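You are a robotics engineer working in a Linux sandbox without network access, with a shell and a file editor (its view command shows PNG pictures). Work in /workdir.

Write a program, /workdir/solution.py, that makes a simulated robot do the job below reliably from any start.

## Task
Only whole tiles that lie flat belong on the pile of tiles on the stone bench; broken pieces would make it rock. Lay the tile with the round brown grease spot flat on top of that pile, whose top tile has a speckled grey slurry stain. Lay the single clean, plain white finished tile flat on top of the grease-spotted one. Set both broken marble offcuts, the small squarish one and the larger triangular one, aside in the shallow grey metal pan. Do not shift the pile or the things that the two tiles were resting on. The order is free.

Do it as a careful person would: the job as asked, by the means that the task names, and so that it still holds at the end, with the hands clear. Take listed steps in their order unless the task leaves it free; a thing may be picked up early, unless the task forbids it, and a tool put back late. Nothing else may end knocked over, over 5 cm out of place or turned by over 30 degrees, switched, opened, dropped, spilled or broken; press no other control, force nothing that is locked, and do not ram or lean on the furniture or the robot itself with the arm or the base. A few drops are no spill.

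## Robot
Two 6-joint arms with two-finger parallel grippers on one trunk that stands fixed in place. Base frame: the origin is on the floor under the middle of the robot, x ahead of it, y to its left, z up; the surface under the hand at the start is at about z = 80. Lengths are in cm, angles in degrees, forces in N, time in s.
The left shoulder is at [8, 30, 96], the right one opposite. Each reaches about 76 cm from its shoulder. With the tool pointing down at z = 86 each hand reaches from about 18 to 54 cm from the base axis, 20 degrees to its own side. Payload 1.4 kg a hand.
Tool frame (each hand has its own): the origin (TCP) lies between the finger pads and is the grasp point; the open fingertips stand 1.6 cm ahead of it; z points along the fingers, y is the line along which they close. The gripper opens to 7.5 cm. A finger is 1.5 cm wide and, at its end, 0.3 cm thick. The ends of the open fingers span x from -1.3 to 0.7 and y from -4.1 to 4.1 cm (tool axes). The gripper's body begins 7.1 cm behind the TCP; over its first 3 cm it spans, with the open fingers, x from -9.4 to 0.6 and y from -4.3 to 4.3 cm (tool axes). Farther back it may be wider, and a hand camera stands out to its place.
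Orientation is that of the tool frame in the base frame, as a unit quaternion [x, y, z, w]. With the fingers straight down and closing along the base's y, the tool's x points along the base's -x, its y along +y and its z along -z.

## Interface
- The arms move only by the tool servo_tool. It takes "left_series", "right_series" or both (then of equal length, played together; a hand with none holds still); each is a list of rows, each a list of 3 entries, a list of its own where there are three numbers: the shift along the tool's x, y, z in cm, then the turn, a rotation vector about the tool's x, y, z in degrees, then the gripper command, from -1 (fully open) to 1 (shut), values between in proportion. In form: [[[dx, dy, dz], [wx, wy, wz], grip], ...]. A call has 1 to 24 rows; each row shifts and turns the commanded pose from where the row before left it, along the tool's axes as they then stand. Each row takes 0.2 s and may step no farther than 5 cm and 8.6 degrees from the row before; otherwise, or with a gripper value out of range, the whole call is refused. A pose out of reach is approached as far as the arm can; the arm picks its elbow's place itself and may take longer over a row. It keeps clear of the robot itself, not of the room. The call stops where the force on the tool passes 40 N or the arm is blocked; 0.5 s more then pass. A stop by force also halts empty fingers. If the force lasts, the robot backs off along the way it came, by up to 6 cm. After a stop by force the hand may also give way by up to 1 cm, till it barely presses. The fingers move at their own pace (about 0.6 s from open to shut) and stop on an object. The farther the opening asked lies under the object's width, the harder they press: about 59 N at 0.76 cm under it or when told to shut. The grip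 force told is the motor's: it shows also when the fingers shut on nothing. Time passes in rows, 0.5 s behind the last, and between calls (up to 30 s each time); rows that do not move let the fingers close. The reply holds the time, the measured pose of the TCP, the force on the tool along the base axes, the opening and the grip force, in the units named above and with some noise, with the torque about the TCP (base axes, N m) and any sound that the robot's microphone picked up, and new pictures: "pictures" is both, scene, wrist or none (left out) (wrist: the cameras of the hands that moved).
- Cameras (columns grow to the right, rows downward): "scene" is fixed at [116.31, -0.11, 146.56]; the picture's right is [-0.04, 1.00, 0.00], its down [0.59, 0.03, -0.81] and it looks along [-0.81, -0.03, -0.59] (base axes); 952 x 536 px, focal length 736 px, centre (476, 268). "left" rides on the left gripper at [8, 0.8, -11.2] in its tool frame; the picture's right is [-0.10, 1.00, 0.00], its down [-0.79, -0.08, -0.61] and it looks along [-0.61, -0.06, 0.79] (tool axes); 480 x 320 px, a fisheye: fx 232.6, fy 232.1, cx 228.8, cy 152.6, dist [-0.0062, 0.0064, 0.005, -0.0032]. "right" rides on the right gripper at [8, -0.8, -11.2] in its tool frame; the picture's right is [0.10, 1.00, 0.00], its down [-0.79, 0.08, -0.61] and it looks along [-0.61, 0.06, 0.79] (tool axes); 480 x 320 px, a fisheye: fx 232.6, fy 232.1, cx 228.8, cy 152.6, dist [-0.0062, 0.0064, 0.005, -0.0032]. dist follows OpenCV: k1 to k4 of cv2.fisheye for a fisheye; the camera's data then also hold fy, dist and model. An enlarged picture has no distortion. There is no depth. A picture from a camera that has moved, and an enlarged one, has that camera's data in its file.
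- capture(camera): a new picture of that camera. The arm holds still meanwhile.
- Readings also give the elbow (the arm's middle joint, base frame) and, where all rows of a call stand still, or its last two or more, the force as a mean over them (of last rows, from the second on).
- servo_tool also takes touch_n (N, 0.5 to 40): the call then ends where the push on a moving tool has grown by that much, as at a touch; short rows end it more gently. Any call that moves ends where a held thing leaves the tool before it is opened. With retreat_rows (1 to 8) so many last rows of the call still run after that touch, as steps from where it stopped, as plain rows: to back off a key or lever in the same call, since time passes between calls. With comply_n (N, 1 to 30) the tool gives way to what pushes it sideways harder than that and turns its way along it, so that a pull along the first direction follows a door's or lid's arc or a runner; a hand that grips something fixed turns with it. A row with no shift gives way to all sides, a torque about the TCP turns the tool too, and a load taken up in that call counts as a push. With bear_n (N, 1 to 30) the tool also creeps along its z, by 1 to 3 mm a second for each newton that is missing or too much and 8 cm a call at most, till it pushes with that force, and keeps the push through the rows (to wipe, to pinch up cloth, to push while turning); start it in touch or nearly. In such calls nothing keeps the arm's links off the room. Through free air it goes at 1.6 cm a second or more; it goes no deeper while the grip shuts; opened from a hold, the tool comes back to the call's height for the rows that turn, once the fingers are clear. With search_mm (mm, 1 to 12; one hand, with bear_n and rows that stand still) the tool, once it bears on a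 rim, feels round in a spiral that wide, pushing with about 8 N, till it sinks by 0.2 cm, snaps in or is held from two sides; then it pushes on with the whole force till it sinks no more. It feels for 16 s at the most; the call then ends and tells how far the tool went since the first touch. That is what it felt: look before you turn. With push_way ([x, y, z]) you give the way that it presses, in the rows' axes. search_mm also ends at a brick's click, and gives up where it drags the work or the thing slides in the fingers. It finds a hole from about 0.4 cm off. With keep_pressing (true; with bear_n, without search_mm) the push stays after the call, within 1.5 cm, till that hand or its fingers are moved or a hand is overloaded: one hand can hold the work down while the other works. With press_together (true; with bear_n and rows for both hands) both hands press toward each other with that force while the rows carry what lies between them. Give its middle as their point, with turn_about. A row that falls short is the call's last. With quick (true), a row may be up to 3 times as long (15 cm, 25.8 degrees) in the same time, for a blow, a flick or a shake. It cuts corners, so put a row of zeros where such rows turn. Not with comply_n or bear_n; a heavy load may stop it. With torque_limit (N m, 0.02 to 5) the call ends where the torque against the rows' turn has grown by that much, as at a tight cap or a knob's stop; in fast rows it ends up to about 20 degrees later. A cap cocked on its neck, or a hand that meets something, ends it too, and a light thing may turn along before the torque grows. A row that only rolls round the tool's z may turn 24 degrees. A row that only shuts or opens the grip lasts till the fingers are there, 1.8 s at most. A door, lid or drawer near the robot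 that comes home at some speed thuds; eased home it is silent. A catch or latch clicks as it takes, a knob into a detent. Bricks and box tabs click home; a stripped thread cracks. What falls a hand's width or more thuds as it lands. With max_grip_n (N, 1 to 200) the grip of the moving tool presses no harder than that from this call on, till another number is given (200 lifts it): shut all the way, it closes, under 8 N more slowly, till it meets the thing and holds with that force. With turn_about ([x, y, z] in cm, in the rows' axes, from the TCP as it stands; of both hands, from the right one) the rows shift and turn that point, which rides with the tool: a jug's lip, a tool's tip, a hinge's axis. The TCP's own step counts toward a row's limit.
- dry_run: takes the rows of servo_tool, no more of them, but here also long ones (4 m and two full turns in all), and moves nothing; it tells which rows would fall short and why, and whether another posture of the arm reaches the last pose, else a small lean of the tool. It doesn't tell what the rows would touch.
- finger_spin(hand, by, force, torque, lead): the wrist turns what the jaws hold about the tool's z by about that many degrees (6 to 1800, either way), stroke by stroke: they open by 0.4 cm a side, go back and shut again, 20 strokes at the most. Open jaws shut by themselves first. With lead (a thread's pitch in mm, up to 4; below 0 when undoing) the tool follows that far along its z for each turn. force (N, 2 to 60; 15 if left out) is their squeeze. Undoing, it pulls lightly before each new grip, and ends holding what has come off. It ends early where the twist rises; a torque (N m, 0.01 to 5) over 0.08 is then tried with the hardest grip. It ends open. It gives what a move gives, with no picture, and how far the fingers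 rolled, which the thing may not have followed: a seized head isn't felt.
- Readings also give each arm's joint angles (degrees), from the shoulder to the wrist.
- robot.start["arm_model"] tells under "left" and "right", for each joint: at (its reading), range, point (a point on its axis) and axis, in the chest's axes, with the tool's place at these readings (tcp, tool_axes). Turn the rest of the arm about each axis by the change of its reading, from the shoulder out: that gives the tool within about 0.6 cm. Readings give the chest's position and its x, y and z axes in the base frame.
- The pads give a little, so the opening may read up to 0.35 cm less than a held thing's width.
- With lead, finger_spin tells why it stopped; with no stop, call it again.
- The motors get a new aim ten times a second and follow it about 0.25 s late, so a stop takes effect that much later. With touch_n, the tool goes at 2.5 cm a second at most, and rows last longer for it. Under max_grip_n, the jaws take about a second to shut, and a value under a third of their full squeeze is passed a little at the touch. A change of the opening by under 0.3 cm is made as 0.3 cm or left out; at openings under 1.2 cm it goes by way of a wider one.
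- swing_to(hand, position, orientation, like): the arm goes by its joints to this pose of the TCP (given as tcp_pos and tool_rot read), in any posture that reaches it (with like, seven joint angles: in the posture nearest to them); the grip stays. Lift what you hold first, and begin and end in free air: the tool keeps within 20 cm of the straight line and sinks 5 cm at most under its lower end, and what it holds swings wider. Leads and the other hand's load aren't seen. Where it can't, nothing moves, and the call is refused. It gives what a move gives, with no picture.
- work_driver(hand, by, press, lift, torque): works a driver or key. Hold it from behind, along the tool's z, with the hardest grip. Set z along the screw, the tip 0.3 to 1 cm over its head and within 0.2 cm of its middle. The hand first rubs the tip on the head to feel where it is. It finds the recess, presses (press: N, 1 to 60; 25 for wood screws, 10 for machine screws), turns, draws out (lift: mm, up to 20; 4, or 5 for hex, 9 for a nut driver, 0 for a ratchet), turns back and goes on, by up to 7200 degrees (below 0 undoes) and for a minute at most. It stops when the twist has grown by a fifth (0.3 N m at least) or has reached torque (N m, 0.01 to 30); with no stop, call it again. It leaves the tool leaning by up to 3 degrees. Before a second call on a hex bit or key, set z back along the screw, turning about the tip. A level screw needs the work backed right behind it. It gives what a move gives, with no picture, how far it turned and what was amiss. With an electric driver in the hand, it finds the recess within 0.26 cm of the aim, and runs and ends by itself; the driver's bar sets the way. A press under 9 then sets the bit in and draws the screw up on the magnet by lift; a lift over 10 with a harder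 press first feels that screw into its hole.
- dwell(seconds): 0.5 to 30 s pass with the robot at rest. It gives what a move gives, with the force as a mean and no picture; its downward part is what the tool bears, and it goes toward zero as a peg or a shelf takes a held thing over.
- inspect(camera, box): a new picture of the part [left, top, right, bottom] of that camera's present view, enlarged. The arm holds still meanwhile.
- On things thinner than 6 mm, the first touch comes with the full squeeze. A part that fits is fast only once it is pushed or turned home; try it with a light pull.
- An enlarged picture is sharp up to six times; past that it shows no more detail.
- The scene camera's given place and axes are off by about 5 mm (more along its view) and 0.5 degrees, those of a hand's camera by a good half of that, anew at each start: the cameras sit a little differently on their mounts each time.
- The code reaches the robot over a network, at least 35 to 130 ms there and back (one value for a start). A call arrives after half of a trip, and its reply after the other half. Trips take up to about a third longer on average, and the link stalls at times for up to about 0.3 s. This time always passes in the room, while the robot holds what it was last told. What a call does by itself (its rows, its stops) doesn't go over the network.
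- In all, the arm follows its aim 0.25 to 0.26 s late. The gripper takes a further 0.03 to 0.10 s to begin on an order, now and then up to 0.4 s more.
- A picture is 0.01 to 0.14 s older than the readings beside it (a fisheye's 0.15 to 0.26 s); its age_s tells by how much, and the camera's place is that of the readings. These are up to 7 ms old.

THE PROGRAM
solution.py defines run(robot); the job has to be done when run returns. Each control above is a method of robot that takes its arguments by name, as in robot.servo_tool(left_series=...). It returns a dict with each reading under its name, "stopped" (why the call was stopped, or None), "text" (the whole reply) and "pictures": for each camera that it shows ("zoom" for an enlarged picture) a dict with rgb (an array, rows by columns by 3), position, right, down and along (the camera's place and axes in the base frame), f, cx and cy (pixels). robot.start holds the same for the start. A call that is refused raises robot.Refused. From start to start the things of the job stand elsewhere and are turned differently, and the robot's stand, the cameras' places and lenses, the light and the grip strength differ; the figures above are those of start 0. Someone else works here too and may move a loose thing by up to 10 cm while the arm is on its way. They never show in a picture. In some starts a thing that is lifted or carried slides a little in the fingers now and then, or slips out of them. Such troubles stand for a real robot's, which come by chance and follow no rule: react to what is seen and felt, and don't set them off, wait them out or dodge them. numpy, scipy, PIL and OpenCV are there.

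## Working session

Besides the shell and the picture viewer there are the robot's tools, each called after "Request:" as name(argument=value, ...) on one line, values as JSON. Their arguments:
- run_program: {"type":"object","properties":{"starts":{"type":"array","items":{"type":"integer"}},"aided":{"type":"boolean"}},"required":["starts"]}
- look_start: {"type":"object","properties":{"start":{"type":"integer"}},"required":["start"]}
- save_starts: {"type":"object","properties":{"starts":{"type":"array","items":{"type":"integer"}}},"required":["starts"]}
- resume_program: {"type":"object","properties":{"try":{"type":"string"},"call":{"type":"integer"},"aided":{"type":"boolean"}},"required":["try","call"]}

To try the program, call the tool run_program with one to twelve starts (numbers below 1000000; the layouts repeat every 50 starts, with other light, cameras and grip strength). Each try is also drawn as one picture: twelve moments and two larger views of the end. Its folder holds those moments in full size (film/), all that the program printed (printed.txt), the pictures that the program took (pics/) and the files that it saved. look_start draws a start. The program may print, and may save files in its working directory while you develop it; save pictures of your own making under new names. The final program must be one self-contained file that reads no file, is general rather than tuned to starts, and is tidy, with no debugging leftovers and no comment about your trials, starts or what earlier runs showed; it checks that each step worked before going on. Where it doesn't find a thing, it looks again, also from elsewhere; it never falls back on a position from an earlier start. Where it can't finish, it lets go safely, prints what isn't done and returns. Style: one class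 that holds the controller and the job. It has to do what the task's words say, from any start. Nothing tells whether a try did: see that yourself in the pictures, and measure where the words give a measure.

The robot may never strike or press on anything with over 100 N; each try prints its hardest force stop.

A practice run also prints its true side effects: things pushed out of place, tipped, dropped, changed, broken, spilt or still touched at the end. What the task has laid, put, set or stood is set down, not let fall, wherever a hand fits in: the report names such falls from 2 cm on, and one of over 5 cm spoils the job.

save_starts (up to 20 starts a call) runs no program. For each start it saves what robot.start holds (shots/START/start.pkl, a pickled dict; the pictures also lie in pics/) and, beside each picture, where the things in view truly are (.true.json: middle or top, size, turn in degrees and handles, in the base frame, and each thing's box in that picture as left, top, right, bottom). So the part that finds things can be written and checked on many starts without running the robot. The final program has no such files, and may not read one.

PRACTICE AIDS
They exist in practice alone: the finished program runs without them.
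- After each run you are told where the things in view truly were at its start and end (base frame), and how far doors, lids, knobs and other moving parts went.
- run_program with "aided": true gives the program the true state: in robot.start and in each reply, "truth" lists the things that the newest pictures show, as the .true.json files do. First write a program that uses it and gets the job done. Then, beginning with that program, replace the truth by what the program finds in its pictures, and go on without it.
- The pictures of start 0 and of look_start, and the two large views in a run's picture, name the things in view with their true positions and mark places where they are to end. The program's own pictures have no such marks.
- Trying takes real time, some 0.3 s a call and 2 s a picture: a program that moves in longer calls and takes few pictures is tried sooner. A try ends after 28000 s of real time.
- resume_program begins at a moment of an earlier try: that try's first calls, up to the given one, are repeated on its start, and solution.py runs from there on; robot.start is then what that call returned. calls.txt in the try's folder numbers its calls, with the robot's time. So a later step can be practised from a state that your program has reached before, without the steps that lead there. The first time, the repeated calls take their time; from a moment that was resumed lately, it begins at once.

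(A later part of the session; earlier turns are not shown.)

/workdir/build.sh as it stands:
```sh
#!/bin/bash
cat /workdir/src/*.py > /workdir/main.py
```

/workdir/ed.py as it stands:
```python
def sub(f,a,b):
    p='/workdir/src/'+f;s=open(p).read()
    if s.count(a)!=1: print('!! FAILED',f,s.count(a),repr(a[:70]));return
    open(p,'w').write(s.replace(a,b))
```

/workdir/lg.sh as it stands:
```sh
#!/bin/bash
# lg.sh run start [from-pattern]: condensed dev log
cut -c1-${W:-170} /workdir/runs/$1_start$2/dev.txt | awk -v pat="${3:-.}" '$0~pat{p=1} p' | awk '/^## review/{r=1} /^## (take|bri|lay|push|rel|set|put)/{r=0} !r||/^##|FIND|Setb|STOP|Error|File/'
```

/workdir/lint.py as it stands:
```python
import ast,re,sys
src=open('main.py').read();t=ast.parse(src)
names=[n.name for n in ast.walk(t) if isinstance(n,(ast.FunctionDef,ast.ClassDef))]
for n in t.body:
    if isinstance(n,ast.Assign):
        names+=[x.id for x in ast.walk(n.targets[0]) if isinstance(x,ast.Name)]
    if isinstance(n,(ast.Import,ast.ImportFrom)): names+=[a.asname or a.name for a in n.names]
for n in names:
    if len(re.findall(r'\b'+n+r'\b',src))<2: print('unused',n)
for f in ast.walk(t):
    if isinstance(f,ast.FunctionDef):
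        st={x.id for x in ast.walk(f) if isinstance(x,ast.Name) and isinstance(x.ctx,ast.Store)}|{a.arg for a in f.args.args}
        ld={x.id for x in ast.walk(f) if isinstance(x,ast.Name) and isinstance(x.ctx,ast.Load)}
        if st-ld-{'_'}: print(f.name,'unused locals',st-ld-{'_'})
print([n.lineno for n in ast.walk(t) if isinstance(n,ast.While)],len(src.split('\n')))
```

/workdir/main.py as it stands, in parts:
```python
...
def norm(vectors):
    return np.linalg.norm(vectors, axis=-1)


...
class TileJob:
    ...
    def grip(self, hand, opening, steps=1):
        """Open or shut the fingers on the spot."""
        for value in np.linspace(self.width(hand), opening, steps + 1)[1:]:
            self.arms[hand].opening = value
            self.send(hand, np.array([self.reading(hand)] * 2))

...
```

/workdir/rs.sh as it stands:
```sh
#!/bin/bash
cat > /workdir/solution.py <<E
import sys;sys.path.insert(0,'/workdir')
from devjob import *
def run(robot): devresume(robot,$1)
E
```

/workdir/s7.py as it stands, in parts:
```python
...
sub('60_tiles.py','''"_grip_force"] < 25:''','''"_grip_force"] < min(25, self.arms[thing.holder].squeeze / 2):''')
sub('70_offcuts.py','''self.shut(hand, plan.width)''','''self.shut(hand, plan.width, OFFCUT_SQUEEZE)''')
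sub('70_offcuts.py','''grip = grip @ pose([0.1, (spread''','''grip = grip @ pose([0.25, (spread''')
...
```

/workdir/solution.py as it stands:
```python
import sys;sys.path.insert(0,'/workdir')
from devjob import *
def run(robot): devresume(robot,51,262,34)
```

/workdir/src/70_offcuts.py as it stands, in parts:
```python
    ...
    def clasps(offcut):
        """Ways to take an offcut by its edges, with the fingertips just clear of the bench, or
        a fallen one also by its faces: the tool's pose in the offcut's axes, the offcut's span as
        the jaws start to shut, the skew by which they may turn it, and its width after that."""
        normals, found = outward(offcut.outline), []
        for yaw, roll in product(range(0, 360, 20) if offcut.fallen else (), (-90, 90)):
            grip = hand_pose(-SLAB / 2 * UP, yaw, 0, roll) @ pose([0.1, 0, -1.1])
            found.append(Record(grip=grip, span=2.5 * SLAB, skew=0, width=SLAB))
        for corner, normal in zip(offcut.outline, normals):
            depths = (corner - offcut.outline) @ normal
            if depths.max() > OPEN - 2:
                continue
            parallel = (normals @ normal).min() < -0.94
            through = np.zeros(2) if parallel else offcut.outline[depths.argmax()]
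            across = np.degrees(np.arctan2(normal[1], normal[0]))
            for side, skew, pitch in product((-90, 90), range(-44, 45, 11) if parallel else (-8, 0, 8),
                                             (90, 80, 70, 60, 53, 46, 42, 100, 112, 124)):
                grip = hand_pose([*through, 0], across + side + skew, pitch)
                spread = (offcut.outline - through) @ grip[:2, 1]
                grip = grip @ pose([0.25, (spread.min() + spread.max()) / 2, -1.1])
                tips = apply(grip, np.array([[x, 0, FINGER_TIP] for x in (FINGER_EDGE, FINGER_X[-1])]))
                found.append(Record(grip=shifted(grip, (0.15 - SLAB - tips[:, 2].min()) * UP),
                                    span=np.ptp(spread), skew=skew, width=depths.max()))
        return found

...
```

```bash
cd /workdir; cat > s8.py <<'E'
from ed import *
sub('70_offcuts.py','''            parallel = (normals @ normal).min() < -0.94
''','''            taper = normal + normals[(normals @ normal).argmin()]
            parallel = norm(taper) < 0.35
''')
sub('70_offcuts.py','''                spread = (offcut.outline - through) @ grip[:2, 1]
''','''                if parallel and pitch < 50 and taper @ grip[:2, 2] < -0.07:
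                    continue
                spread = (offcut.outline - through) @ grip[:2, 1]
''')
sub('70_offcuts.py','''the skew by which they may turn it, and its width after that."""''','''the skew by which they may turn it, and its width after that.
        Low fingertips would squeeze out one that widens away from them."""''')
E
python s8.py; ./build.sh; ./rs.sh "52,262,76"; sed -n 72,79p runs/052_start262/calls.txt; grep -n "^## bring" runs/052_start262/dev.txt | head -3
```

```text
72 108.8 s servo_tool
73 109.8 s servo_tool
74 111.3 s servo_tool
75 112.0 s servo_tool
76 113.6 s servo_tool
77 113.7 s capture
78 123.5 s servo_tool
79 124.4 s servo_tool
1:## bring 34 t=57 ['triangular offcut']
47:## bring 77 t=114 ['small offcut']
120:## bring 124 t=174 ['grease-spotted tile']
```

```bash
cd /workdir && cat build.sh && cat rs.sh && ./build.sh && timeout 100 python lint.py; awk 'length>120' main.py | head; wc -l main.py; head -c 600 solution.py
```

```text
#!/bin/bash
cat /workdir/src/*.py > /workdir/main.py
#!/bin/bash
cat > /workdir/solution.py <<E
import sys;sys.path.insert(0,'/workdir')
from devjob import *
def run(robot): devresume(robot,$1)
E
unused __init__
edges unused locals {'self'}
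edge_profiles unused locals {'self'}
rest_pose unused locals {'self'}
[688] 1950
1949 main.py
import sys;sys.path.insert(0,'/workdir')
from devjob import *
def run(robot): devresume(robot,52,262,76)
```

```bash
cd /workdir && ./rs.sh "52,262,77" && cat solution.py && sed -n 70,82p runs/052_start262/calls.txt | cut -c1-160
```

```text
import sys;sys.path.insert(0,'/workdir')
from devjob import *
def run(robot): devresume(robot,52,262,77)
70 106.9 s servo_tool
71 107.6 s servo_tool
72 108.8 s servo_tool
73 109.8 s servo_tool
74 111.3 s servo_tool
75 112.0 s servo_tool
76 113.6 s servo_tool
77 113.7 s capture
78 123.5 s servo_tool
79 124.4 s servo_tool
80 125.2 s servo_tool
81 129.2 s servo_tool
82 130.1 s servo_tool
```

Request:
resume_program(try="052_start262", call=77, aided=true)

```text
start 262: the program ran to its end; ended at 365 s after 201 calls; force stops 0; side effects: none; picture: runs/053_start262/film.png
truly, at the start (base frame, cm): grease-spotted tile middle [53.5, -15.2, 87.5], turned 90.0 degrees; slurry-stained tile middle [54.0, 5.0, 90.5], turned 90.0 degrees; finished tile middle [51.4, 27.5, 93.0], turned 90.0 degrees; marble offcut middle [41.9, 4.7, 80.5], turned -68.0 degrees; settling pan middle [37.0, -9.0, 81.1], turned 180.0 degrees; marble offcut middle [32.0, -23.9, 80.5], turned -86.0 degrees; drying rack middle [54.0, -20.0, 83.5], turned 90.0 degrees; spare polishing wheel middle [51.5, 27.9, 86.2], turned 90.0 degrees; batch card middle [63.0, -53.0, 80.1], turned -90.0 degrees; raw tile middle [54.0, 5.0, 88.5], turned 90.0 degrees; raw tile middle [54.0, 5.0, 89.5], turned 90.0 degrees; raw tile middle [54.0, 5.0, 87.5], turned 90.0 degrees; raw tile middle [54.0, 5.0, 84.5], turned 90.0 degrees; raw tile middle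 [54.0, 5.0, 83.5], turned 90.0 degrees; raw tile middle [54.0, 5.0, 82.5], turned 90.0 degrees; raw tile middle [54.0, 5.0, 81.5], turned 90.0 degrees
truly, at the end (base frame, cm): grease-spotted tile middle [54.0, 4.9, 91.4], turned 90.0 degrees; slurry-stained tile middle [54.2, 5.0, 90.4], turned 90.0 degrees; finished tile middle [53.8, 4.5, 92.4], turned 90.0 degrees; marble offcut middle [34.5, -11.9, 80.9], turned -69.0 degrees; settling pan middle [37.0, -9.0, 81.1], turned 180.0 degrees; marble offcut middle [38.3, -7.7, 80.9], turned -38.0 degrees; spare polishing wheel middle [51.5, 27.9, 86.3], turned 90.0 degrees; drying rack middle [54.0, -20.0, 83.5], turned 90.0 degrees; batch card middle [63.0, -53.0, 80.1], turned -90.0 degrees
truly, parts that move: green belt button slides from 0 (shut) to 5 (open) mm: -0 at the start, -0 to -0 on the way, -0 at the end
Setback: the right hand finds no clear way
Setback: the right hand finds no clear way
Done.
END calls 278 t=365 cpu 51
```

```bash
cd /workdir && W=170 ./lg.sh 053 262 | head -120
```

```text
## bring 77 t=114 ['small offcut']
## take_offcut 77 t=114 ['small offcut']
 reach right call 79 [41.2   4.29 91.24] miss [ 0.04 -0.02 -0.12 -0.26 -0.13  0.07] F [-5.0, -8.8, -1.7] w 6.52
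 obs 80 r d0.2 fini 1.00 [ 0.53 -0.32 -0.29]/-0.2 | pile 1.00 [ 0.54 -0.47 -0.3 ]/-0.2
 obs 80 r d0.0 wheel 0.76 [ 0.52 -0.9   0.03]/-0.2
 obs 80 r d0.0 tria 0.74 [-0.31 -1.38 -0.21]/-0.9
 obs 80 r d0.0 smal 0.94 [ 0.25 -0.58  0.01]/-0.5
Setback: the right hand finds no clear way
## review 81 t=127 []
Setback: the right hand finds no clear way
## bring 81 t=127 ['grease-spotted tile']
## take_tile 81 t=127 ['grease-spotted tile']
 reach right call 83 [ 43.23 -11.1   96.52] miss [ 0.08 -0.    0.02 -0.09 -0.24  0.12] F [1.8, 4.6, -3.9] w 5.42
 obs 84 r d0.1 grea 0.75 [ 0.67 -0.54 -0.19]/0.1 | pile 1.00 [ 0.56 -0.45 -0.3 ]/-0.2
 obs 84 r d0.0 rack 0.70 [ 0.53 -0.85 -0.03]/-0.0
 obs 84 r d0.1 tria 1.00 [-0.22 -1.09 -0.18]/-0.6
 reach right call 85 [ 43.31 -11.16  88.51] miss [ 0.03  0.05 -0.02 -0.14  0.17 -0.03] F [-2.5, 0.6, 4.2] w 5.42
 obs 86 r d0.1 grea 0.94 [ 0.64 -0.54 -0.21]/0.0
 obs 86 r d0.0 rack 0.82 [ 0.53 -0.89 -0.05]/0.0
 obs 86 r d0.0 tria 0.97 [-0.23 -1.05 -0.17]/-0.7
 reach right call 87 [ 44.84 -11.14  88.47] miss [-0.02  0.08  0.07  0.31 -0.01 -0.11] F [-3.1, -1.3, 3.1] w 5.42
 reach right call 88 [ 46.33 -11.14  88.49] miss [-0.04 -0.03  0.03  0.05 -0.03 -0.07] F [-1.9, -0.6, 0.1] w 5.42
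 reach right call 89 [ 47.83 -11.13  88.52] miss [ 0.01 -0.03 -0.01  0.03 -0.15  0.29] F [-2.5, -2.5, 3.1] w 5.42
 obs 90 r d0.0 grea 0.84 [ 0.65 -0.53 -0.2 ]/-0.0
 obs 90 r d0.0 rack 0.82 [ 0.53 -0.91 -0.06]/0.1
 obs 90 r d0.0 tria 1.00 [-0.25 -1.04 -0.17]/-0.7
 grip right call 97 1.1 -> 1.12 1.5 moved [ 0.01 -0.02 -0.62 -0.67  1.4   0.12] F [-1.3, -0.3, 0.7]
 grip right call 98 0.0 -> 0.98 51.7 moved [ 0.05  0.07  0.55  0.45 -1.28 -0.  ] F [-1.8, -0.8, 0.2]
 bear right call 99 1.0 moved [ 0.17  0.08  0.12  0.41 -0.3  -0.25] F [-2.2, -1.1, -2.6] 52.1
## lay_tile 99 t=156 ['grease-spotted tile']
 reach right call 100 [ 48.08 -11.05  94.63] miss [ 0.03  0.03 -0.06 -0.11  0.11  0.06] F [2.6, 2.7, -9.5] w 0.98
 obs 101 s  grea 1.00 [ 0.48 -0.43 -0.14]/-0.4 tilt 4.3/5
 obs 102 r d0.1 rack 0.82 [ 0.51 -0.94 -0.07]/0.1
 obs 102 r d0.0 grea 0.62 [ 0.5  -0.43 -0.1 ]/-0.4 tilt 4.2/5
 obs 102 r d0.0 tria 1.00 [-0.21 -1.04 -0.16]/-0.6
 obs 102 r d0.1 smal 0.71 [ 0.66 -0.48  0.03]/-0.3
 reach right call 104 [44.76  9.07 94.8 ] miss [ 0.13 -0.09 -0.23 -0.37 -0.01 -0.31] F [-4.9, -7.7, -0.7] w 0.98
 obs 105 s  grea 0.97 [ 0.54 -0.49 -0.3 ]/-0.3
 obs 106 r d0.1 pile 0.58 [ 0.55 -0.46 -0.28]/-0.2
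 obs 106 r d0.0 grea 0.60 [ 0.56 -0.46 -0.25]/-0.4
 obs 106 r d0.3 smal 1.00 [ 0.47 -0.56  0.02]/-0.2
 reach right call 110 [44.74  9.12 92.61] miss [-0.07  0.01 -0.32 -0.39  0.17  0.06] F [1.4, 0.9, -7.7] w 0.98
 obs 111 s  grea 1.00 [ 0.56 -0.29 -0.13]/0.2
 obs 112 r d0.0 pile 0.00 [ 0.54 -0.46 -0.27]/-0.2
 obs 112 r d0.0 grea 1.00 [ 0.53 -0.32 -0.15]/0.1
 obs 112 r d0.1 smal 1.00 [ 0.45 -0.55  0.01]/-0.2
 reach right call 114 [44.74  9.15 91.29] miss [-0.03  0.03  0.04 -0.22 -0.13  0.18] F [-2.0, -3.4, -1.6] w 0.98
## release_tile 114 t=169 ['grease-spotted tile', np.float64(91.73270421771032), np.float64(0.0)]
 bear right call 115 0.0 moved [-0.05 -0.01  0.01  0.13 -0.19  0.06] F [-0.9, -2.3, 2.7] 51.9
 grip right call 116 1.6 -> 1.58 0.0 moved [ 0.02  0.03 -0.09 -0.11  0.23 -0.  ] F [-1.6, -1.6, 2.0]
 reach right call 117 [44.71  9.18 91.33] miss [ 0.05 -0.06 -0.06  0.13  0.04 -0.17] F [1.3, 0.6, -0.8] w 1.58
 grip right call 118 2.258486469314468 -> 2.28 0.1 moved [-0.04  0.04 -0.01  0.    0.    0.11] F [0.1, 0.4, 0.6]
 reach right call 119 [44.71  9.18 91.33] miss [ 0.   -0.04 -0.07  0.02  0.04 -0.05] F [0.6, 1.5, -1.8] w 2.28
 grip right call 120 3.187975707547833 -> 3.18 0.0 moved [-0.02  0.02 -0.   -0.06  0.06  0.06] F [1.3, 1.3, -1.8]
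 reach right call 121 [44.71  9.18 91.33] miss [ 0.02 -0.03 -0.1   0.02  0.16 -0.05] F [0.6, 0.8, -0.3] w 3.18
 grip right call 122 4.5 -> 4.48 0.0 moved [-0.   -0.01  0.18 -0.23 -0.36 -0.  ] F [0.4, -0.2, -0.6]
 reach right call 123 [44.71  9.18 91.33] miss [ 0.01  0.08 -0.13  0.42  0.35  0.24] F [1.0, 0.2, -2.3] w 4.48
 reach right call 124 [43.22  9.19 91.25] miss [-0.05 -0.16 -0.28 -0.77  0.06  0.02] F [2.4, 4.4, -4.2] w 4.48
 reach right call 125 [41.71  9.13 91.29] miss [-0.01  0.01  0.02  0.07  0.04 -0.07] F [4.5, 6.3, -5.5] w 4.48
 reach right call 127 [40.21  9.06 91.33] miss [ 0.03  0.02 -0.03  0.16 -0.16  0.12] F [1.5, 2.9, -2.6] w 4.48
 reach right call 128 [40.21  9.06 99.33] miss [ 0.04 -0.09  0.1   0.45 -0.31 -0.  ] F [0.2, -0.3, -2.3] w 4.48
 obs 129 s  grea 0.99 [ 0.58 -0.41 -0.25]/0.1
## push_tile 129 t=184 ['grease-spotted tile']
 reach right call 131 [39.24  4.58 96.44] miss [-0.17 -0.23 -0.44 -0.38  0.58  0.22] F [-3.3, -4.8, -2.4] w 7.48
 obs 132 r d0.5 grea 0.82 [ 0.58 -0.47 -0.29]/0.1 | fini 0.96 [ 0.61 -0.28 -0.25]/-0.7 | pile 0.60 [ 0.54 -0.44 -0.25]/-0.2
 obs 132 r d0.1 rack 0.87 [ 0.48 -0.96 -0.1 ]/0.2
 obs 132 r d0.1 wheel 0.82 [ 0.52 -0.42  0.03]/-0.2
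 obs 132 r d0.0 tria 1.00 [-0.36 -1.18 -0.15]/-0.2
 obs 132 r d0.1 smal 0.77 [ 0.28 -0.53 -0.03]/-0.0
 reach right call 135 [39.24  4.5  91.42] miss [ 0.09 -0.07 -0.15 -0.01  0.15 -0.27] F [4.1, 7.7, 2.0] w 7.48
 obs 136 r d0.2 grea 0.96 [ 0.58 -0.5  -0.26]/0.0 | fini 1.00 [ 0.67 -0.32 -0.23]/-0.9
 obs 136 r d0.0 rack 0.81 [ 0.45 -0.99 -0.09]/0.1
 obs 136 r d0.0 wheel 0.89 [ 0.51 -0.49  0.03]/-0.2
 obs 136 r d0.1 tria 0.94 [-0.35 -1.15 -0.16]/-0.1
 obs 136 r d0.1 smal 0.88 [ 0.24 -0.53 -0.06]/-0.1
 reach right call 137 [40.8   4.4  91.27] miss [-0.22 -0.07  0.03  0.03  0.17 -0.23] F [-4.6, -5.3, -1.9] w 7.48
 reach right call 138 [42.32  4.43 91.34] miss [-0.51  0.11  0.01 -0.52  0.67  0.79] F [-5.6, -4.6, -1.3] w 7.48
 reach right call 139 [43.83  4.46 91.41] miss [-0.19  0.2  -0.07  0.3   0.58  0.37] F [-6.4, -5.5, -2.0] w 7.48
 reach right call 140 [45.35  4.49 91.47] miss [-0.09 -0.03 -0.04  0.08  0.25 -0.19] F [-8.0, -5.9, -1.3] w 7.48
 reach right call 141 [39.24  4.5  91.45] miss [ 0.81 -0.08 -0.09  0.18 -1.26 -0.66] F [4.4, 6.6, 1.4] w 7.48
 reach right call 142 [39.24  4.5  96.45] miss [ 0.02 -0.13 -0.07 -0.07 -0.53 -0.28] F [-2.4, -6.1, -4.1] w 7.48
 obs 143 s  grea 1.00 [ 0.49 -0.45 -0.24]/0.0
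## bring 143 t=200 ['finished tile']
## take_tile 143 t=200 ['finished tile']
 reach right call 145 [ 30. -44. 102.] miss [-0.03  0.12  0.03  0.25 -0.05  0.62] F [4.4, -3.6, 3.7] w 7.48
 reach left call 147 [ 41.26  23.35 102.27] miss [-0.05  0.02 -0.16  0.26  0.36 -0.03] F [-3.1, 0.9, -1.6] w 6.6
 obs 148 l d0.2 grea 0.65 [ 0.49 -0.44 -0.23]/0.0 | fini 1.00 [ 0.59 -0.35 -0.2 ]/-0.2
 obs 148 l d0.1 rack 0.76 [ 0.43 -1.   -0.1 ]/0.1
 obs 148 l d0.0 wheel 0.95 [ 0.51 -0.46  0.03]/-0.2
 obs 148 l d0.0 smal 0.00 [ 0.21 -0.54 -0.07]/-0.1
 reach left call 151 [41.23 23.54 94.27] miss [-0.12  0.11  0.25 -0.28 -0.49  0.03] F [1.4, 0.4, 0.8] w 6.6
 obs 152 l d0.1 grea 1.00 [ 0.49 -0.4  -0.2 ]/0.0 | fini 0.93 [ 0.57 -0.38 -0.19]/0.1
 obs 152 l d0.0 wheel 1.00 [ 0.51 -0.46  0.03]/-0.2
 reach left call 153 [42.65 23.59 94.46] miss [ 0.05  0.04 -0.16  0.02  0.34  0.15] F [-3.5, -0.2, 4.0] w 6.6
 reach left call 154 [44.2  23.55 94.38] miss [ 0.05 -0.06 -0.01  0.08 -0.26  0.43] F [-2.5, 0.3, 1.1] w 6.6
 reach left call 155 [45.74 23.51 94.29] miss [-0.06 -0.04 -0.02 -0.07 -0.04 -0.09] F [-2.3, -1.4, 3.2] w 6.6
 obs 156 l d0.2 grea 0.99 [ 0.49 -0.41 -0.21]/0.0 | fini 0.69 [ 0.58 -0.4  -0.19]/-0.0
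 obs 156 l d0.0 wheel 1.00 [ 0.5  -0.47  0.03]/-0.2
 grip left call 165 1.1 -> 1.12 3.2 moved [ 0.07  0.01 -0.51  0.58  1.1  -0.45] F [-0.6, -1.2, 2.3]
 grip left call 166 0.0 -> 0.98 47.2 moved [ 0.09 -0.09  0.36 -0.34 -0.81 -0.09] F [-1.1, -0.1, 0.1]
 bear left call 167 1.0 moved [ 0.09  0.05 -0.01  0.04  0.14  0.06] F [-2.2, 0.2, -4.6] 47.8
## lay_tile 167 t=238 ['finished tile']
 reach left call 169 [45.81 23.44 97.73] miss [ 0.01 -0.04  0.04 -0.07  0.06 -0.05] F [0.1, -0.7, -0.1] w 0.98
 obs 170 s  fini 1.00 [ 0.52 -0.27 -0.16]/0.2 tilt 7.4/8
 obs 171 l d0.1 wheel 1.00 [ 0.49 -0.48 -0.07]/-0.2
 obs 171 l d0.1 fini 1.00 [ 0.56 -0.2  -0.09]/0.1 tilt 7.5/8
 reach left call 173 [44.58  0.7  97.69] miss [ 0.08  0.06  0.05 -0.35  0.02  0.08] F [-1.2, 2.7, -2.9] w 0.98
 obs 174 s  fini 0.93 [ 0.51 -0.3  -0.15]/-0.7 tilt 1.0/1
 obs 175 l d0.1 grea 0.79 [ 0.48 -0.42 -0.21]/0.1
 obs 175 l d0.0 rack 0.67 [ 0.42 -1.   -0.11]/0.1
 obs 175 l d0.0 fini 0.96 [ 0.55 -0.21 -0.07]/-0.7 tilt 1.0/1
 obs 175 l d0.1 tria 1.00 [-0.33 -1.16 -0.14]/-0.1
 obs 175 l d0.0 smal 0.78 [ 0.21 -0.53 -0.06]/-0.0
 reach left call 177 [44.58  0.54 93.48] miss [-0.04  0.01 -0.1   0.07 -0.17 -0.01] F [3.4, -3.4, -8.0] w 0.98
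 obs 178 s  fini 1.00 [ 0.63 -0.1   0.08]/0.2 tilt 0.7/1
 obs 179 l d0.0 grea 0.17 [ 0.48 -0.43 -0.21]/0.1
 obs 179 l d0.1 rack 1.00 [ 0.41 -1.01 -0.1 ]/0.2
 obs 179 l d0.0 fini 0.96 [ 0.65 -0.06  0.07]/0.3 tilt 0.7/1
 obs 179 l d0.1 tria 1.00 [-0.34 -1.17 -0.15]/-0.1
 obs 179 l d0.1 smal 1.00 [ 0.16 -0.55 -0.05]/-0.1
```

View /workdir/runs/053_start262/film.png

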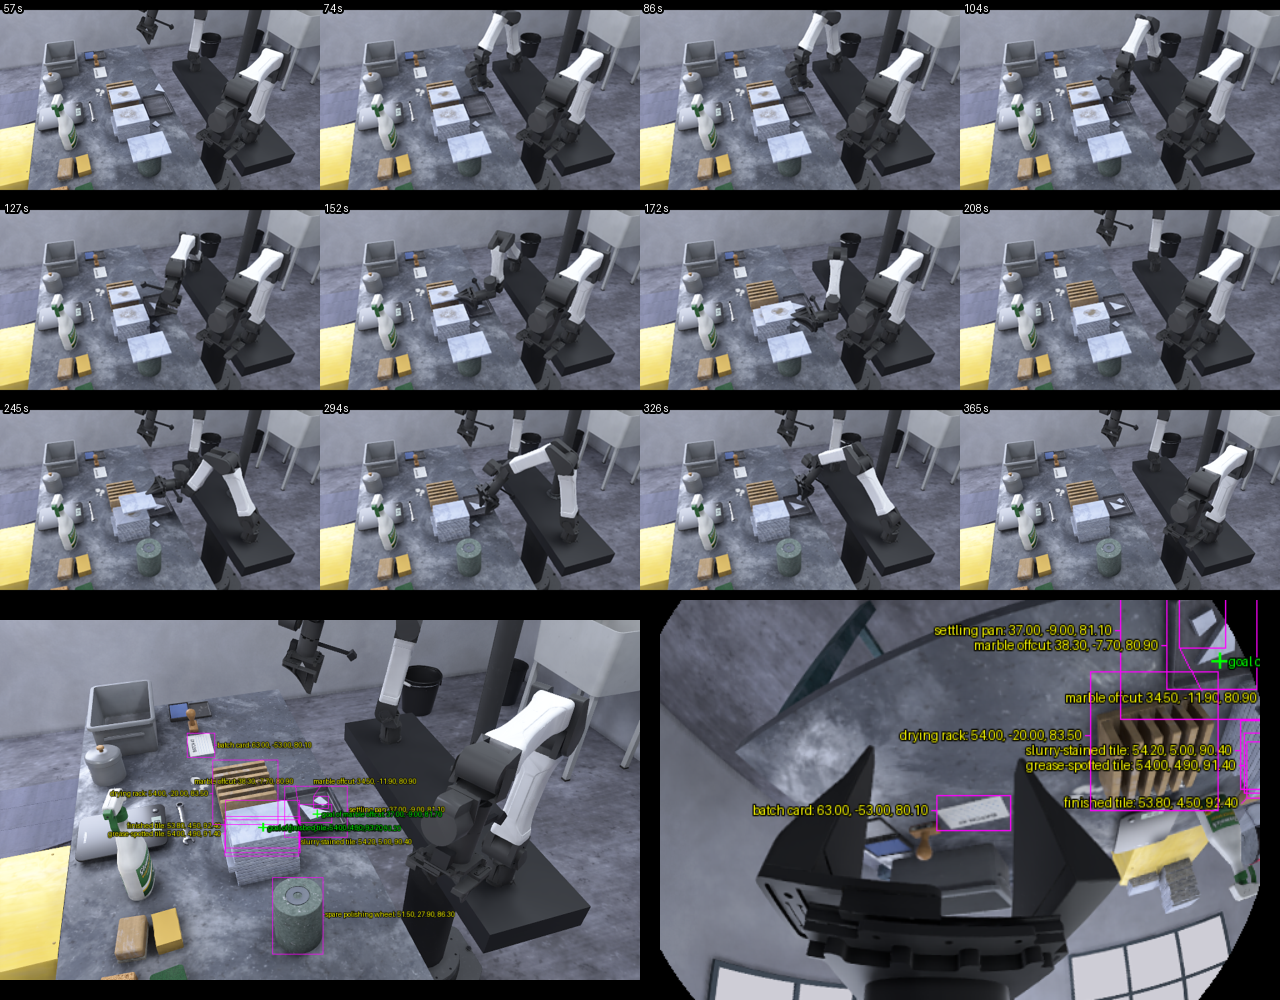

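```bash
cd /workdir && wc -l src/*.py && cat src/70_offcuts.py
```

```text
   268 src/00_head.py
   144 src/10_kin.py
   300 src/20_est.py
   345 src/30_find.py
    76 src/40_space.py
   202 src/50_move.py
   262 src/60_tiles.py
   259 src/70_offcuts.py
    93 src/80_job.py
  1949 total

    # -------------------------------------------------------------- the offcuts

    @staticmethod
    def clasps(offcut):
        """Ways to take an offcut by its edges, with the fingertips just clear of the bench, or
        a fallen one also by its faces: the tool's pose in the offcut's axes, the offcut's span as
        the jaws start to shut, the skew by which they may turn it, and its width after that.
        Low fingertips would squeeze out one that widens away from them."""
        normals, found = outward(offcut.outline), []
        for yaw, roll in product(range(0, 360, 20) if offcut.fallen else (), (-90, 90)):
            grip = hand_pose(-SLAB / 2 * UP, yaw, 0, roll) @ pose([0.1, 0, -1.1])
            found.append(Record(grip=grip, span=2.5 * SLAB, skew=0, width=SLAB))
        for corner, normal in zip(offcut.outline, normals):
            depths = (corner - offcut.outline) @ normal
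            if depths.max() > OPEN - 2:
                continue
            taper = normal + normals[(normals @ normal).argmin()]
            parallel = norm(taper) < 0.35
            through = np.zeros(2) if parallel else offcut.outline[depths.argmax()]
            across = np.degrees(np.arctan2(normal[1], normal[0]))
            for side, skew, pitch in product((-90, 90), range(-44, 45, 11) if parallel else (-8, 0, 8),
                                             (90, 80, 70, 60, 53, 46, 42, 100, 112, 124)):
                grip = hand_pose([*through, 0], across + side + skew, pitch)
                if parallel and pitch < 50 and taper @ grip[:2, 2] < -0.07:
                    continue
                spread = (offcut.outline - through) @ grip[:2, 1]
                grip = grip @ pose([0.25, (spread.min() + spread.max()) / 2, -1.1])
                tips = apply(grip, np.array([[x, 0, FINGER_TIP] for x in (FINGER_EDGE, FINGER_X[-1])]))
                found.append(Record(grip=shifted(grip, (0.15 - SLAB - tips[:, 2].min()) * UP),
                                    span=np.ptp(spread), skew=skew, width=depths.max()))
        return found

    @staticmethod
    def descent(tools):
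        """The poses by which a hand comes down to one near the bench: from where it looks,
        from where it carries, and lower."""
        path = [shifted(tools, height * UP) for height in (4.0, 2.0, 0.0)]
        return np.stack([path[0] @ pose([0, 0, -5.5]), *path], -3)

    def room_in_pan(self, points, offcut):
        """How far points lie inside the pan's walls and away from the other offcut."""
        room = -outside(self.prism(self.things["pan"])[0], points) - PAN_WALL
        for name in (OFFCUTS.keys() & self.things.keys()) - {offcut.name}:
            room = np.minimum(room, outside(self.prism(self.things[name])[0], points))
        return room

    def in_pan(self, offcut):
        corners = self.prism(offcut)[0]
        return offcut.holder is None and outside(self.prism(self.things["pan"])[0], corners).max() < 0.5

    def plan_stowing(self, hand, offcut, grip, width):
        """The best pose of a hand for setting an offcut down in the pan, with its cost.
        It is laid flat; one that was picked up leaning or on edge is let down at a slant."""
        source, opening, margin = self.where(offcut), width + 1.4, 0.35 if offcut.holder else 0.7
        spots = np.array(list(product(np.arange(-6, 6.1, 0.75), np.arange(-3.75, 3.8, 0.75), [0])))
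        spots, turns = apply(self.things["pan"].pose, spots), np.arange(-180, 180, 12)[:, None]
        attitude = leaned(source, 52 if offcut.fallen else 0)
        wheres = grounded(offcut.outline, pose(spots, turn(turns[..., None] * UP) @ attitude))
        fingers = apply(grip, self.finger_points(opening))
        shape = np.concatenate([self.rim(offcut), fingers[apply(wheres[0, 0], fingers)[:, 2] < BENCH + PAN_HEIGHT]])
        wheres = shifted(wheres, (PAN_FLOOR + 0.1) * UP)
        room = self.room_in_pan(apply(wheres, shape), offcut).min(-1)
        costs = 14 * np.maximum(2.0 - room, 0) + 0.03 * np.abs(turns) + 0.6 * norm((spots - place(source))[:, :2])
        if not any(self.is_done(name) for name in OFFCUTS if name != offcut.name):
            corners = apply(np.linalg.inv(wheres) @ self.things["pan"].pose, at_height(0.55 * PAN, 0))
            costs += 5 * (8 - outside(offcut.outline, corners).max(-1))
        tools, costs = wheres[room > margin] @ grip, costs[room > margin]
        spare = self.leeway(hand, self.descent(tools)[:, 1::2]).min(-1) if len(tools) else costs
        costs = costs + 1.5 * np.maximum(10 - spare, 0) + self.stretch(hand, tools)
        order = np.flatnonzero(spare > 2)[np.argsort(costs[spare > 2])][:400]
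        for first in range(0, len(order), 40):
            chosen = order[first:first + 40]
            gaps = self.clearance(hand, self.descent(tools[chosen])[:, 1:], opening, [offcut.name]).min(-1)
            if gaps.max() > 0.85 * margin:
                best = chosen[np.argmin(costs[chosen] + 12 * np.maximum(1.5 - gaps, 0) + 1000 * (gaps < 0.85 * margin))]
                return Record(tool=tools[best], cost=costs[best])
        return None

    def footprints(self, offcut):
        """The outline and height of each other thing on the bench."""
        others = [thing for thing in self.things.values() if thing is not offcut and thing.holder is None]
        return [(outline, top - BENCH) for outline, _, top in map(self.prism, others)]

    def open_spots(self, offcut, start):
        """Places on the bench, the best first, where an offcut would lie in the open, not far
        from the start and near the pan."""
        spots = np.array(list(product(range(34, 55, 2), range(-40, 41, 2), start[2:])))
        crowding = sum(np.maximum(5 + min(height, 6) - outside(outline, spots), 0)
                       for outline, height in self.footprints(offcut))
        ways = norm(spots - start) + 1.3 * norm(spots - place(self.things["pan"].pose))
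        return spots[np.argsort(8 * crowding + ways)]

    def plan_parking(self, hand, offcut, grip, width):
        """A pose of a hand for setting an offcut down in the open, with its cost."""
        source = offcut.origin if offcut.holder else offcut.pose
        turns = turn(np.array([[0], [-25], [25], [-50], [50], [-75], [75]]) * UP)
        wheres = pose(self.open_spots(offcut, place(source))[:50, None], turns @ axes(source))
        paths = self.descent(wheres.reshape(-1, 4, 4) @ grip)
        load = Record(outline=offcut.outline, pose=np.linalg.inv(grip))
        for path in paths[self.leeway(hand, paths).min(-1) > 5][:30]:
            if self.clearance(hand, path, width + 1.4, [offcut.name], load).min() > 1:
                return Record(tool=path[-1], cost=0.0)
        return None

    def clasp_plans(self, offcut):
        """The clasps with which an arm can take the offcut, the cheapest first."""
        options, plans = self.clasps(offcut), []
        paths = self.descent(offcut.pose @ np.array([option.grip for option in options]))
        pitches = np.degrees(np.arctan2(-paths[:, -1, 2, 2], -paths[:, -1, 2, 0]))
        for hand in HANDS:
            detours = norm(step_between(self.tool(hand), paths[:, 0])[:, 3:]) > 15
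            spares = self.leeway(hand, paths).min(-1)
            for i, play in product(np.flatnonzero(spares > 2), (2.6, 1.6)):
                opening = min(OPEN, options[i].span + play)
                gap = min(self.clearance(hand, paths[i], opening, [offcut.name]).min(),
                          self.clearance(hand, paths[i, -1], options[i].span, [offcut.name]) + 0.5)
                cost = (0.15 * abs(pitches[i] - 85) + 0.6 * abs(options[i].skew) + 5 * (2.6 - play)
                        + 1.5 * max(10 - spares[i], 0) + 12 * max(1.5 - gap, 0) + 5 * detours[i]
                        + self.stretch(hand, paths[i, -1]))
                if gap > (0.4 if self.setbacks[offcut.name] else 0.7):
                    plans.append(Record(**vars(options[i]), hand=hand, opening=opening, path=paths[i], cost=cost))
        return sorted(plans, key=lambda plan: plan.cost)

    def carry_plans(self, offcut):
        """Clasps with which an arm can take the offcut to the pan or, failing that and only
        after a setback, to a better place on the bench."""
        clasps = self.clasp_plans(offcut)[:80]
        for planner in (self.plan_stowing, self.plan_parking)[:1 + self.setbacks[offcut.name]]:
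            plans = []
            for plan in clasps:
                end = len(plans) < 6 and planner(plan.hand, offcut, plan.grip, plan.width)
                if end:
                    plan.cost += end.cost
                    plans.append(plan)
            if plans:
                return plans
        return []

    def plan_offcut(self, offcut):
        plans = self.carry_plans(offcut)
        if not plans:
            raise Setback(f"no way to take the {offcut.name} to the pan")
        return min(plans, key=lambda plan: plan.cost)

    def touches(self, hand, offcut):
        """The best poses of a hand with its fingertips on an offcut's top, and their costs."""
        angles = np.array(list(product(range(-90, 91, 10), (44, 52, 60, 70, 80, 90), range(-180, 180, 12))))
        tools = hand_pose([0, 0, 0], *angles.T) @ pose([0, 0, -FINGER_TIP])
        lowest = apply(tools, self.finger_points(NARROW))[..., 2].min(1, keepdims=True)
        tools = shifted(tools, place(offcut.pose) - lowest * UP)[lowest[:, 0] > -0.8]
        spare = self.leeway(hand, self.descent(tools)).min(-1)
        detours = norm(step_between(self.tool(hand), tools)[:, 3:]) > 15
        costs = (25 * np.maximum(2 - self.clearance(hand, tools, NARROW, [offcut.name]), 0) + 5 * detours
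                 + 10 * norm(tools[:, :2, 2]) + 15 * np.abs(tools[:, 2, 1]) + 1.5 * np.maximum(10 - spare, 0))
        order = np.argsort(costs + 1000 * (spare < 3))[:25]
        return zip(tools[order], (costs + self.stretch(hand, tools))[order])

    def plan_dragging(self, offcut):
        """A hand and its way for dragging an offcut into the open."""
        shifts = self.open_spots(offcut, place(offcut.pose)) - place(offcut.pose)
        shifts = shifts[(norm(shifts) > 3) & (norm(shifts) < 22)]
        swept = apply(offcut.pose, self.rim(offcut)) + np.linspace(0, 1, 12)[:, None, None, None] * shifts[:, None]
        gaps = np.array([outside(outline, swept).min(-1) for outline, _ in self.footprints(offcut)])
        touches = [(cost, hand, tool) for hand in HANDS for tool, cost in self.touches(hand, offcut)]
        for shift in shifts[(gaps >= np.minimum(gaps[:, :1] - 0.2, 1.0)).all((0, 1))][:40:4]:
            for _, hand, tool in sorted(touches, key=lambda touch: touch[0]):
                path, end = self.descent(tool), shifted(tool, shift)
                way = np.concatenate([path, self.between(tool, end, 10), self.descent(end)])
                if self.leeway(hand, way).min() > 2 and self.clearance(hand, way, NARROW, [offcut.name]).min() > 0.2:
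                    return Record(hand=hand, path=path, shift=shift, opening=NARROW)
        raise Setback(f"no way to drag the {offcut.name} into the open")

    def drag_offcut(self, offcut):
        """Slide an offcut, by a light press on its top, out of a place where the jaws cannot get round it."""
        plan = self.approach(offcut, self.plan_dragging)
        hand = plan.hand
        self.descend(hand, offcut, np.linalg.inv(offcut.pose) @ shifted(plan.path[-1], 0.2 * UP))
        self.reach(hand, shifted(self.tool(hand), -1.3 * UP), pace=0.3)
        self.creep(hand, shifted(self.tool(hand), plan.shift), pace=0.5, settle=1)
        offcut.pose = shifted(offcut.pose, plan.shift)
        for tool in self.descent(self.tool(hand))[1::-1]:
            self.reach(hand, tool, pace=1.2, settle=1)
        if not self.find_offcut(offcut.name, [self.capture(hand)]):
            raise Setback(f"the {offcut.name} did not come along")

    def descend(self, hand, offcut, grip):
        """Come down to a pose by an offcut, following it with the hand's camera."""
        self.reach(hand, self.descent(offcut.pose @ grip)[1], settle=1)
        self.sight(hand, offcut, close=True)
        for stage, pace in ((2, 1.0), (3, 0.7)):
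            self.reach(hand, self.descent(offcut.pose @ grip)[stage], pace, settle=stage)
            self.follow(hand, offcut)
        self.reach(hand, offcut.pose @ grip, pace=0.5, settle=1)

    def take_offcut(self, offcut):
        """Come down over an offcut and shut the fingers on it, a little higher if they catch on the
        bench's edge."""
        plan = self.approach(offcut, self.plan_offcut)
        hand = plan.hand
        self.descend(hand, offcut, shifted(plan.grip, 0.3 * UP))
        self.reach(hand, shifted(offcut.pose @ plan.grip, -0.25 * UP), pace=0.3)
        self.shut(hand, plan.width, OFFCUT_SQUEEZE)
        if self.width(hand) > plan.span + 0.4:
            self.grip(hand, plan.opening)
            self.reach(hand, shifted(offcut.pose @ plan.grip, 0.15 * UP), pace=0.3, settle=1)
            self.shut(hand, plan.width, OFFCUT_SQUEEZE)
        if not plan.width - 1.0 < self.width(hand) < plan.span + 0.8:
            raise Setback(f"the fingers did not close on the {offcut.name}")
        skew = plan.skew if self.width(hand) < plan.width + 0.3 else 0
        self.take_hold(hand, offcut, offcut.pose @ pose(rotation=turn(skew * UP)), [0.3, 0.4, 0.3, 3, 1, 5])
        self.arms[hand].borne = 1.0

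    def stowing_pose(self, offcut):
        """Where to let a held offcut go in the pan; if there is no such place, it is put aside."""
        hand = offcut.holder
        stowing = self.plan_stowing(hand, offcut, np.linalg.inv(offcut.pose), self.width(hand))
        if stowing is None:
            self.park_offcut(offcut)
            raise Setback(f"the {offcut.name} needs another grip to go into the pan")
        return stowing.tool

    def park_offcut(self, offcut):
        """Set an offcut down in the open, or else where it was."""
        hand, grip = offcut.holder, np.linalg.inv(offcut.pose)
        parking = self.plan_parking(hand, offcut, grip, self.width(hand))
        self.set_offcut_down(offcut, parking.tool if parking else offcut.origin @ grip)

    def set_offcut_down(self, offcut, tool):
        """Lower an offcut and let it go; the finger under a slanting one is drawn out lengthwise."""
        hand, path = offcut.holder, self.descent(tool)
        retreat = [tool @ pose([0, 0, -4]) if offcut.fallen else path[1], path[0]]
        self.travel(hand, path[1], room=1.2, pace=2.0)
        self.reach(hand, path[2], pace=1.0, settle=1)
        self.reach(hand, path[3], pace=0.7, settle=2)
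        self.let_go(offcut, place(tool @ offcut.pose)[2] - 0.1)
        self.grip(hand, min(OPEN, self.width(hand) + 1.4), steps=2)
        for tool in retreat:
            self.reach(hand, tool, pace=1.2, settle=1)

    def stow_offcut(self, offcut):
        """Take an offcut to the pan, set it down there and see that it lies inside."""
        if offcut.holder is None and self.setbacks[offcut.name] and not self.carry_plans(offcut):
            self.drag_offcut(offcut)
            offcut = self.things[offcut.name]
        if offcut.holder is None:
            self.take_offcut(offcut)
        hand = offcut.holder
        self.reach(hand, shifted(self.tool(hand), (BENCH + SLAB + 4.0 - place(self.where(offcut))[2]) * UP), 1.0, 1)
        self.check_hold(offcut)
        self.travel(hand, self.descent(self.stowing_pose(offcut))[1], room=1.2, pace=2.0)
        self.check_hold(offcut)
        if not (self.confirm_pan(self.capture(hand)) or self.find_pan([*self.sweep()])):
            raise Setback("the pan is not where it was")
        self.make_room_for(hand)
        self.set_offcut_down(offcut, self.stowing_pose(offcut))
        self.sight(hand, offcut)
        if not self.in_pan(offcut):
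            raise Setback(f"the {offcut.name} is not in the pan")
```

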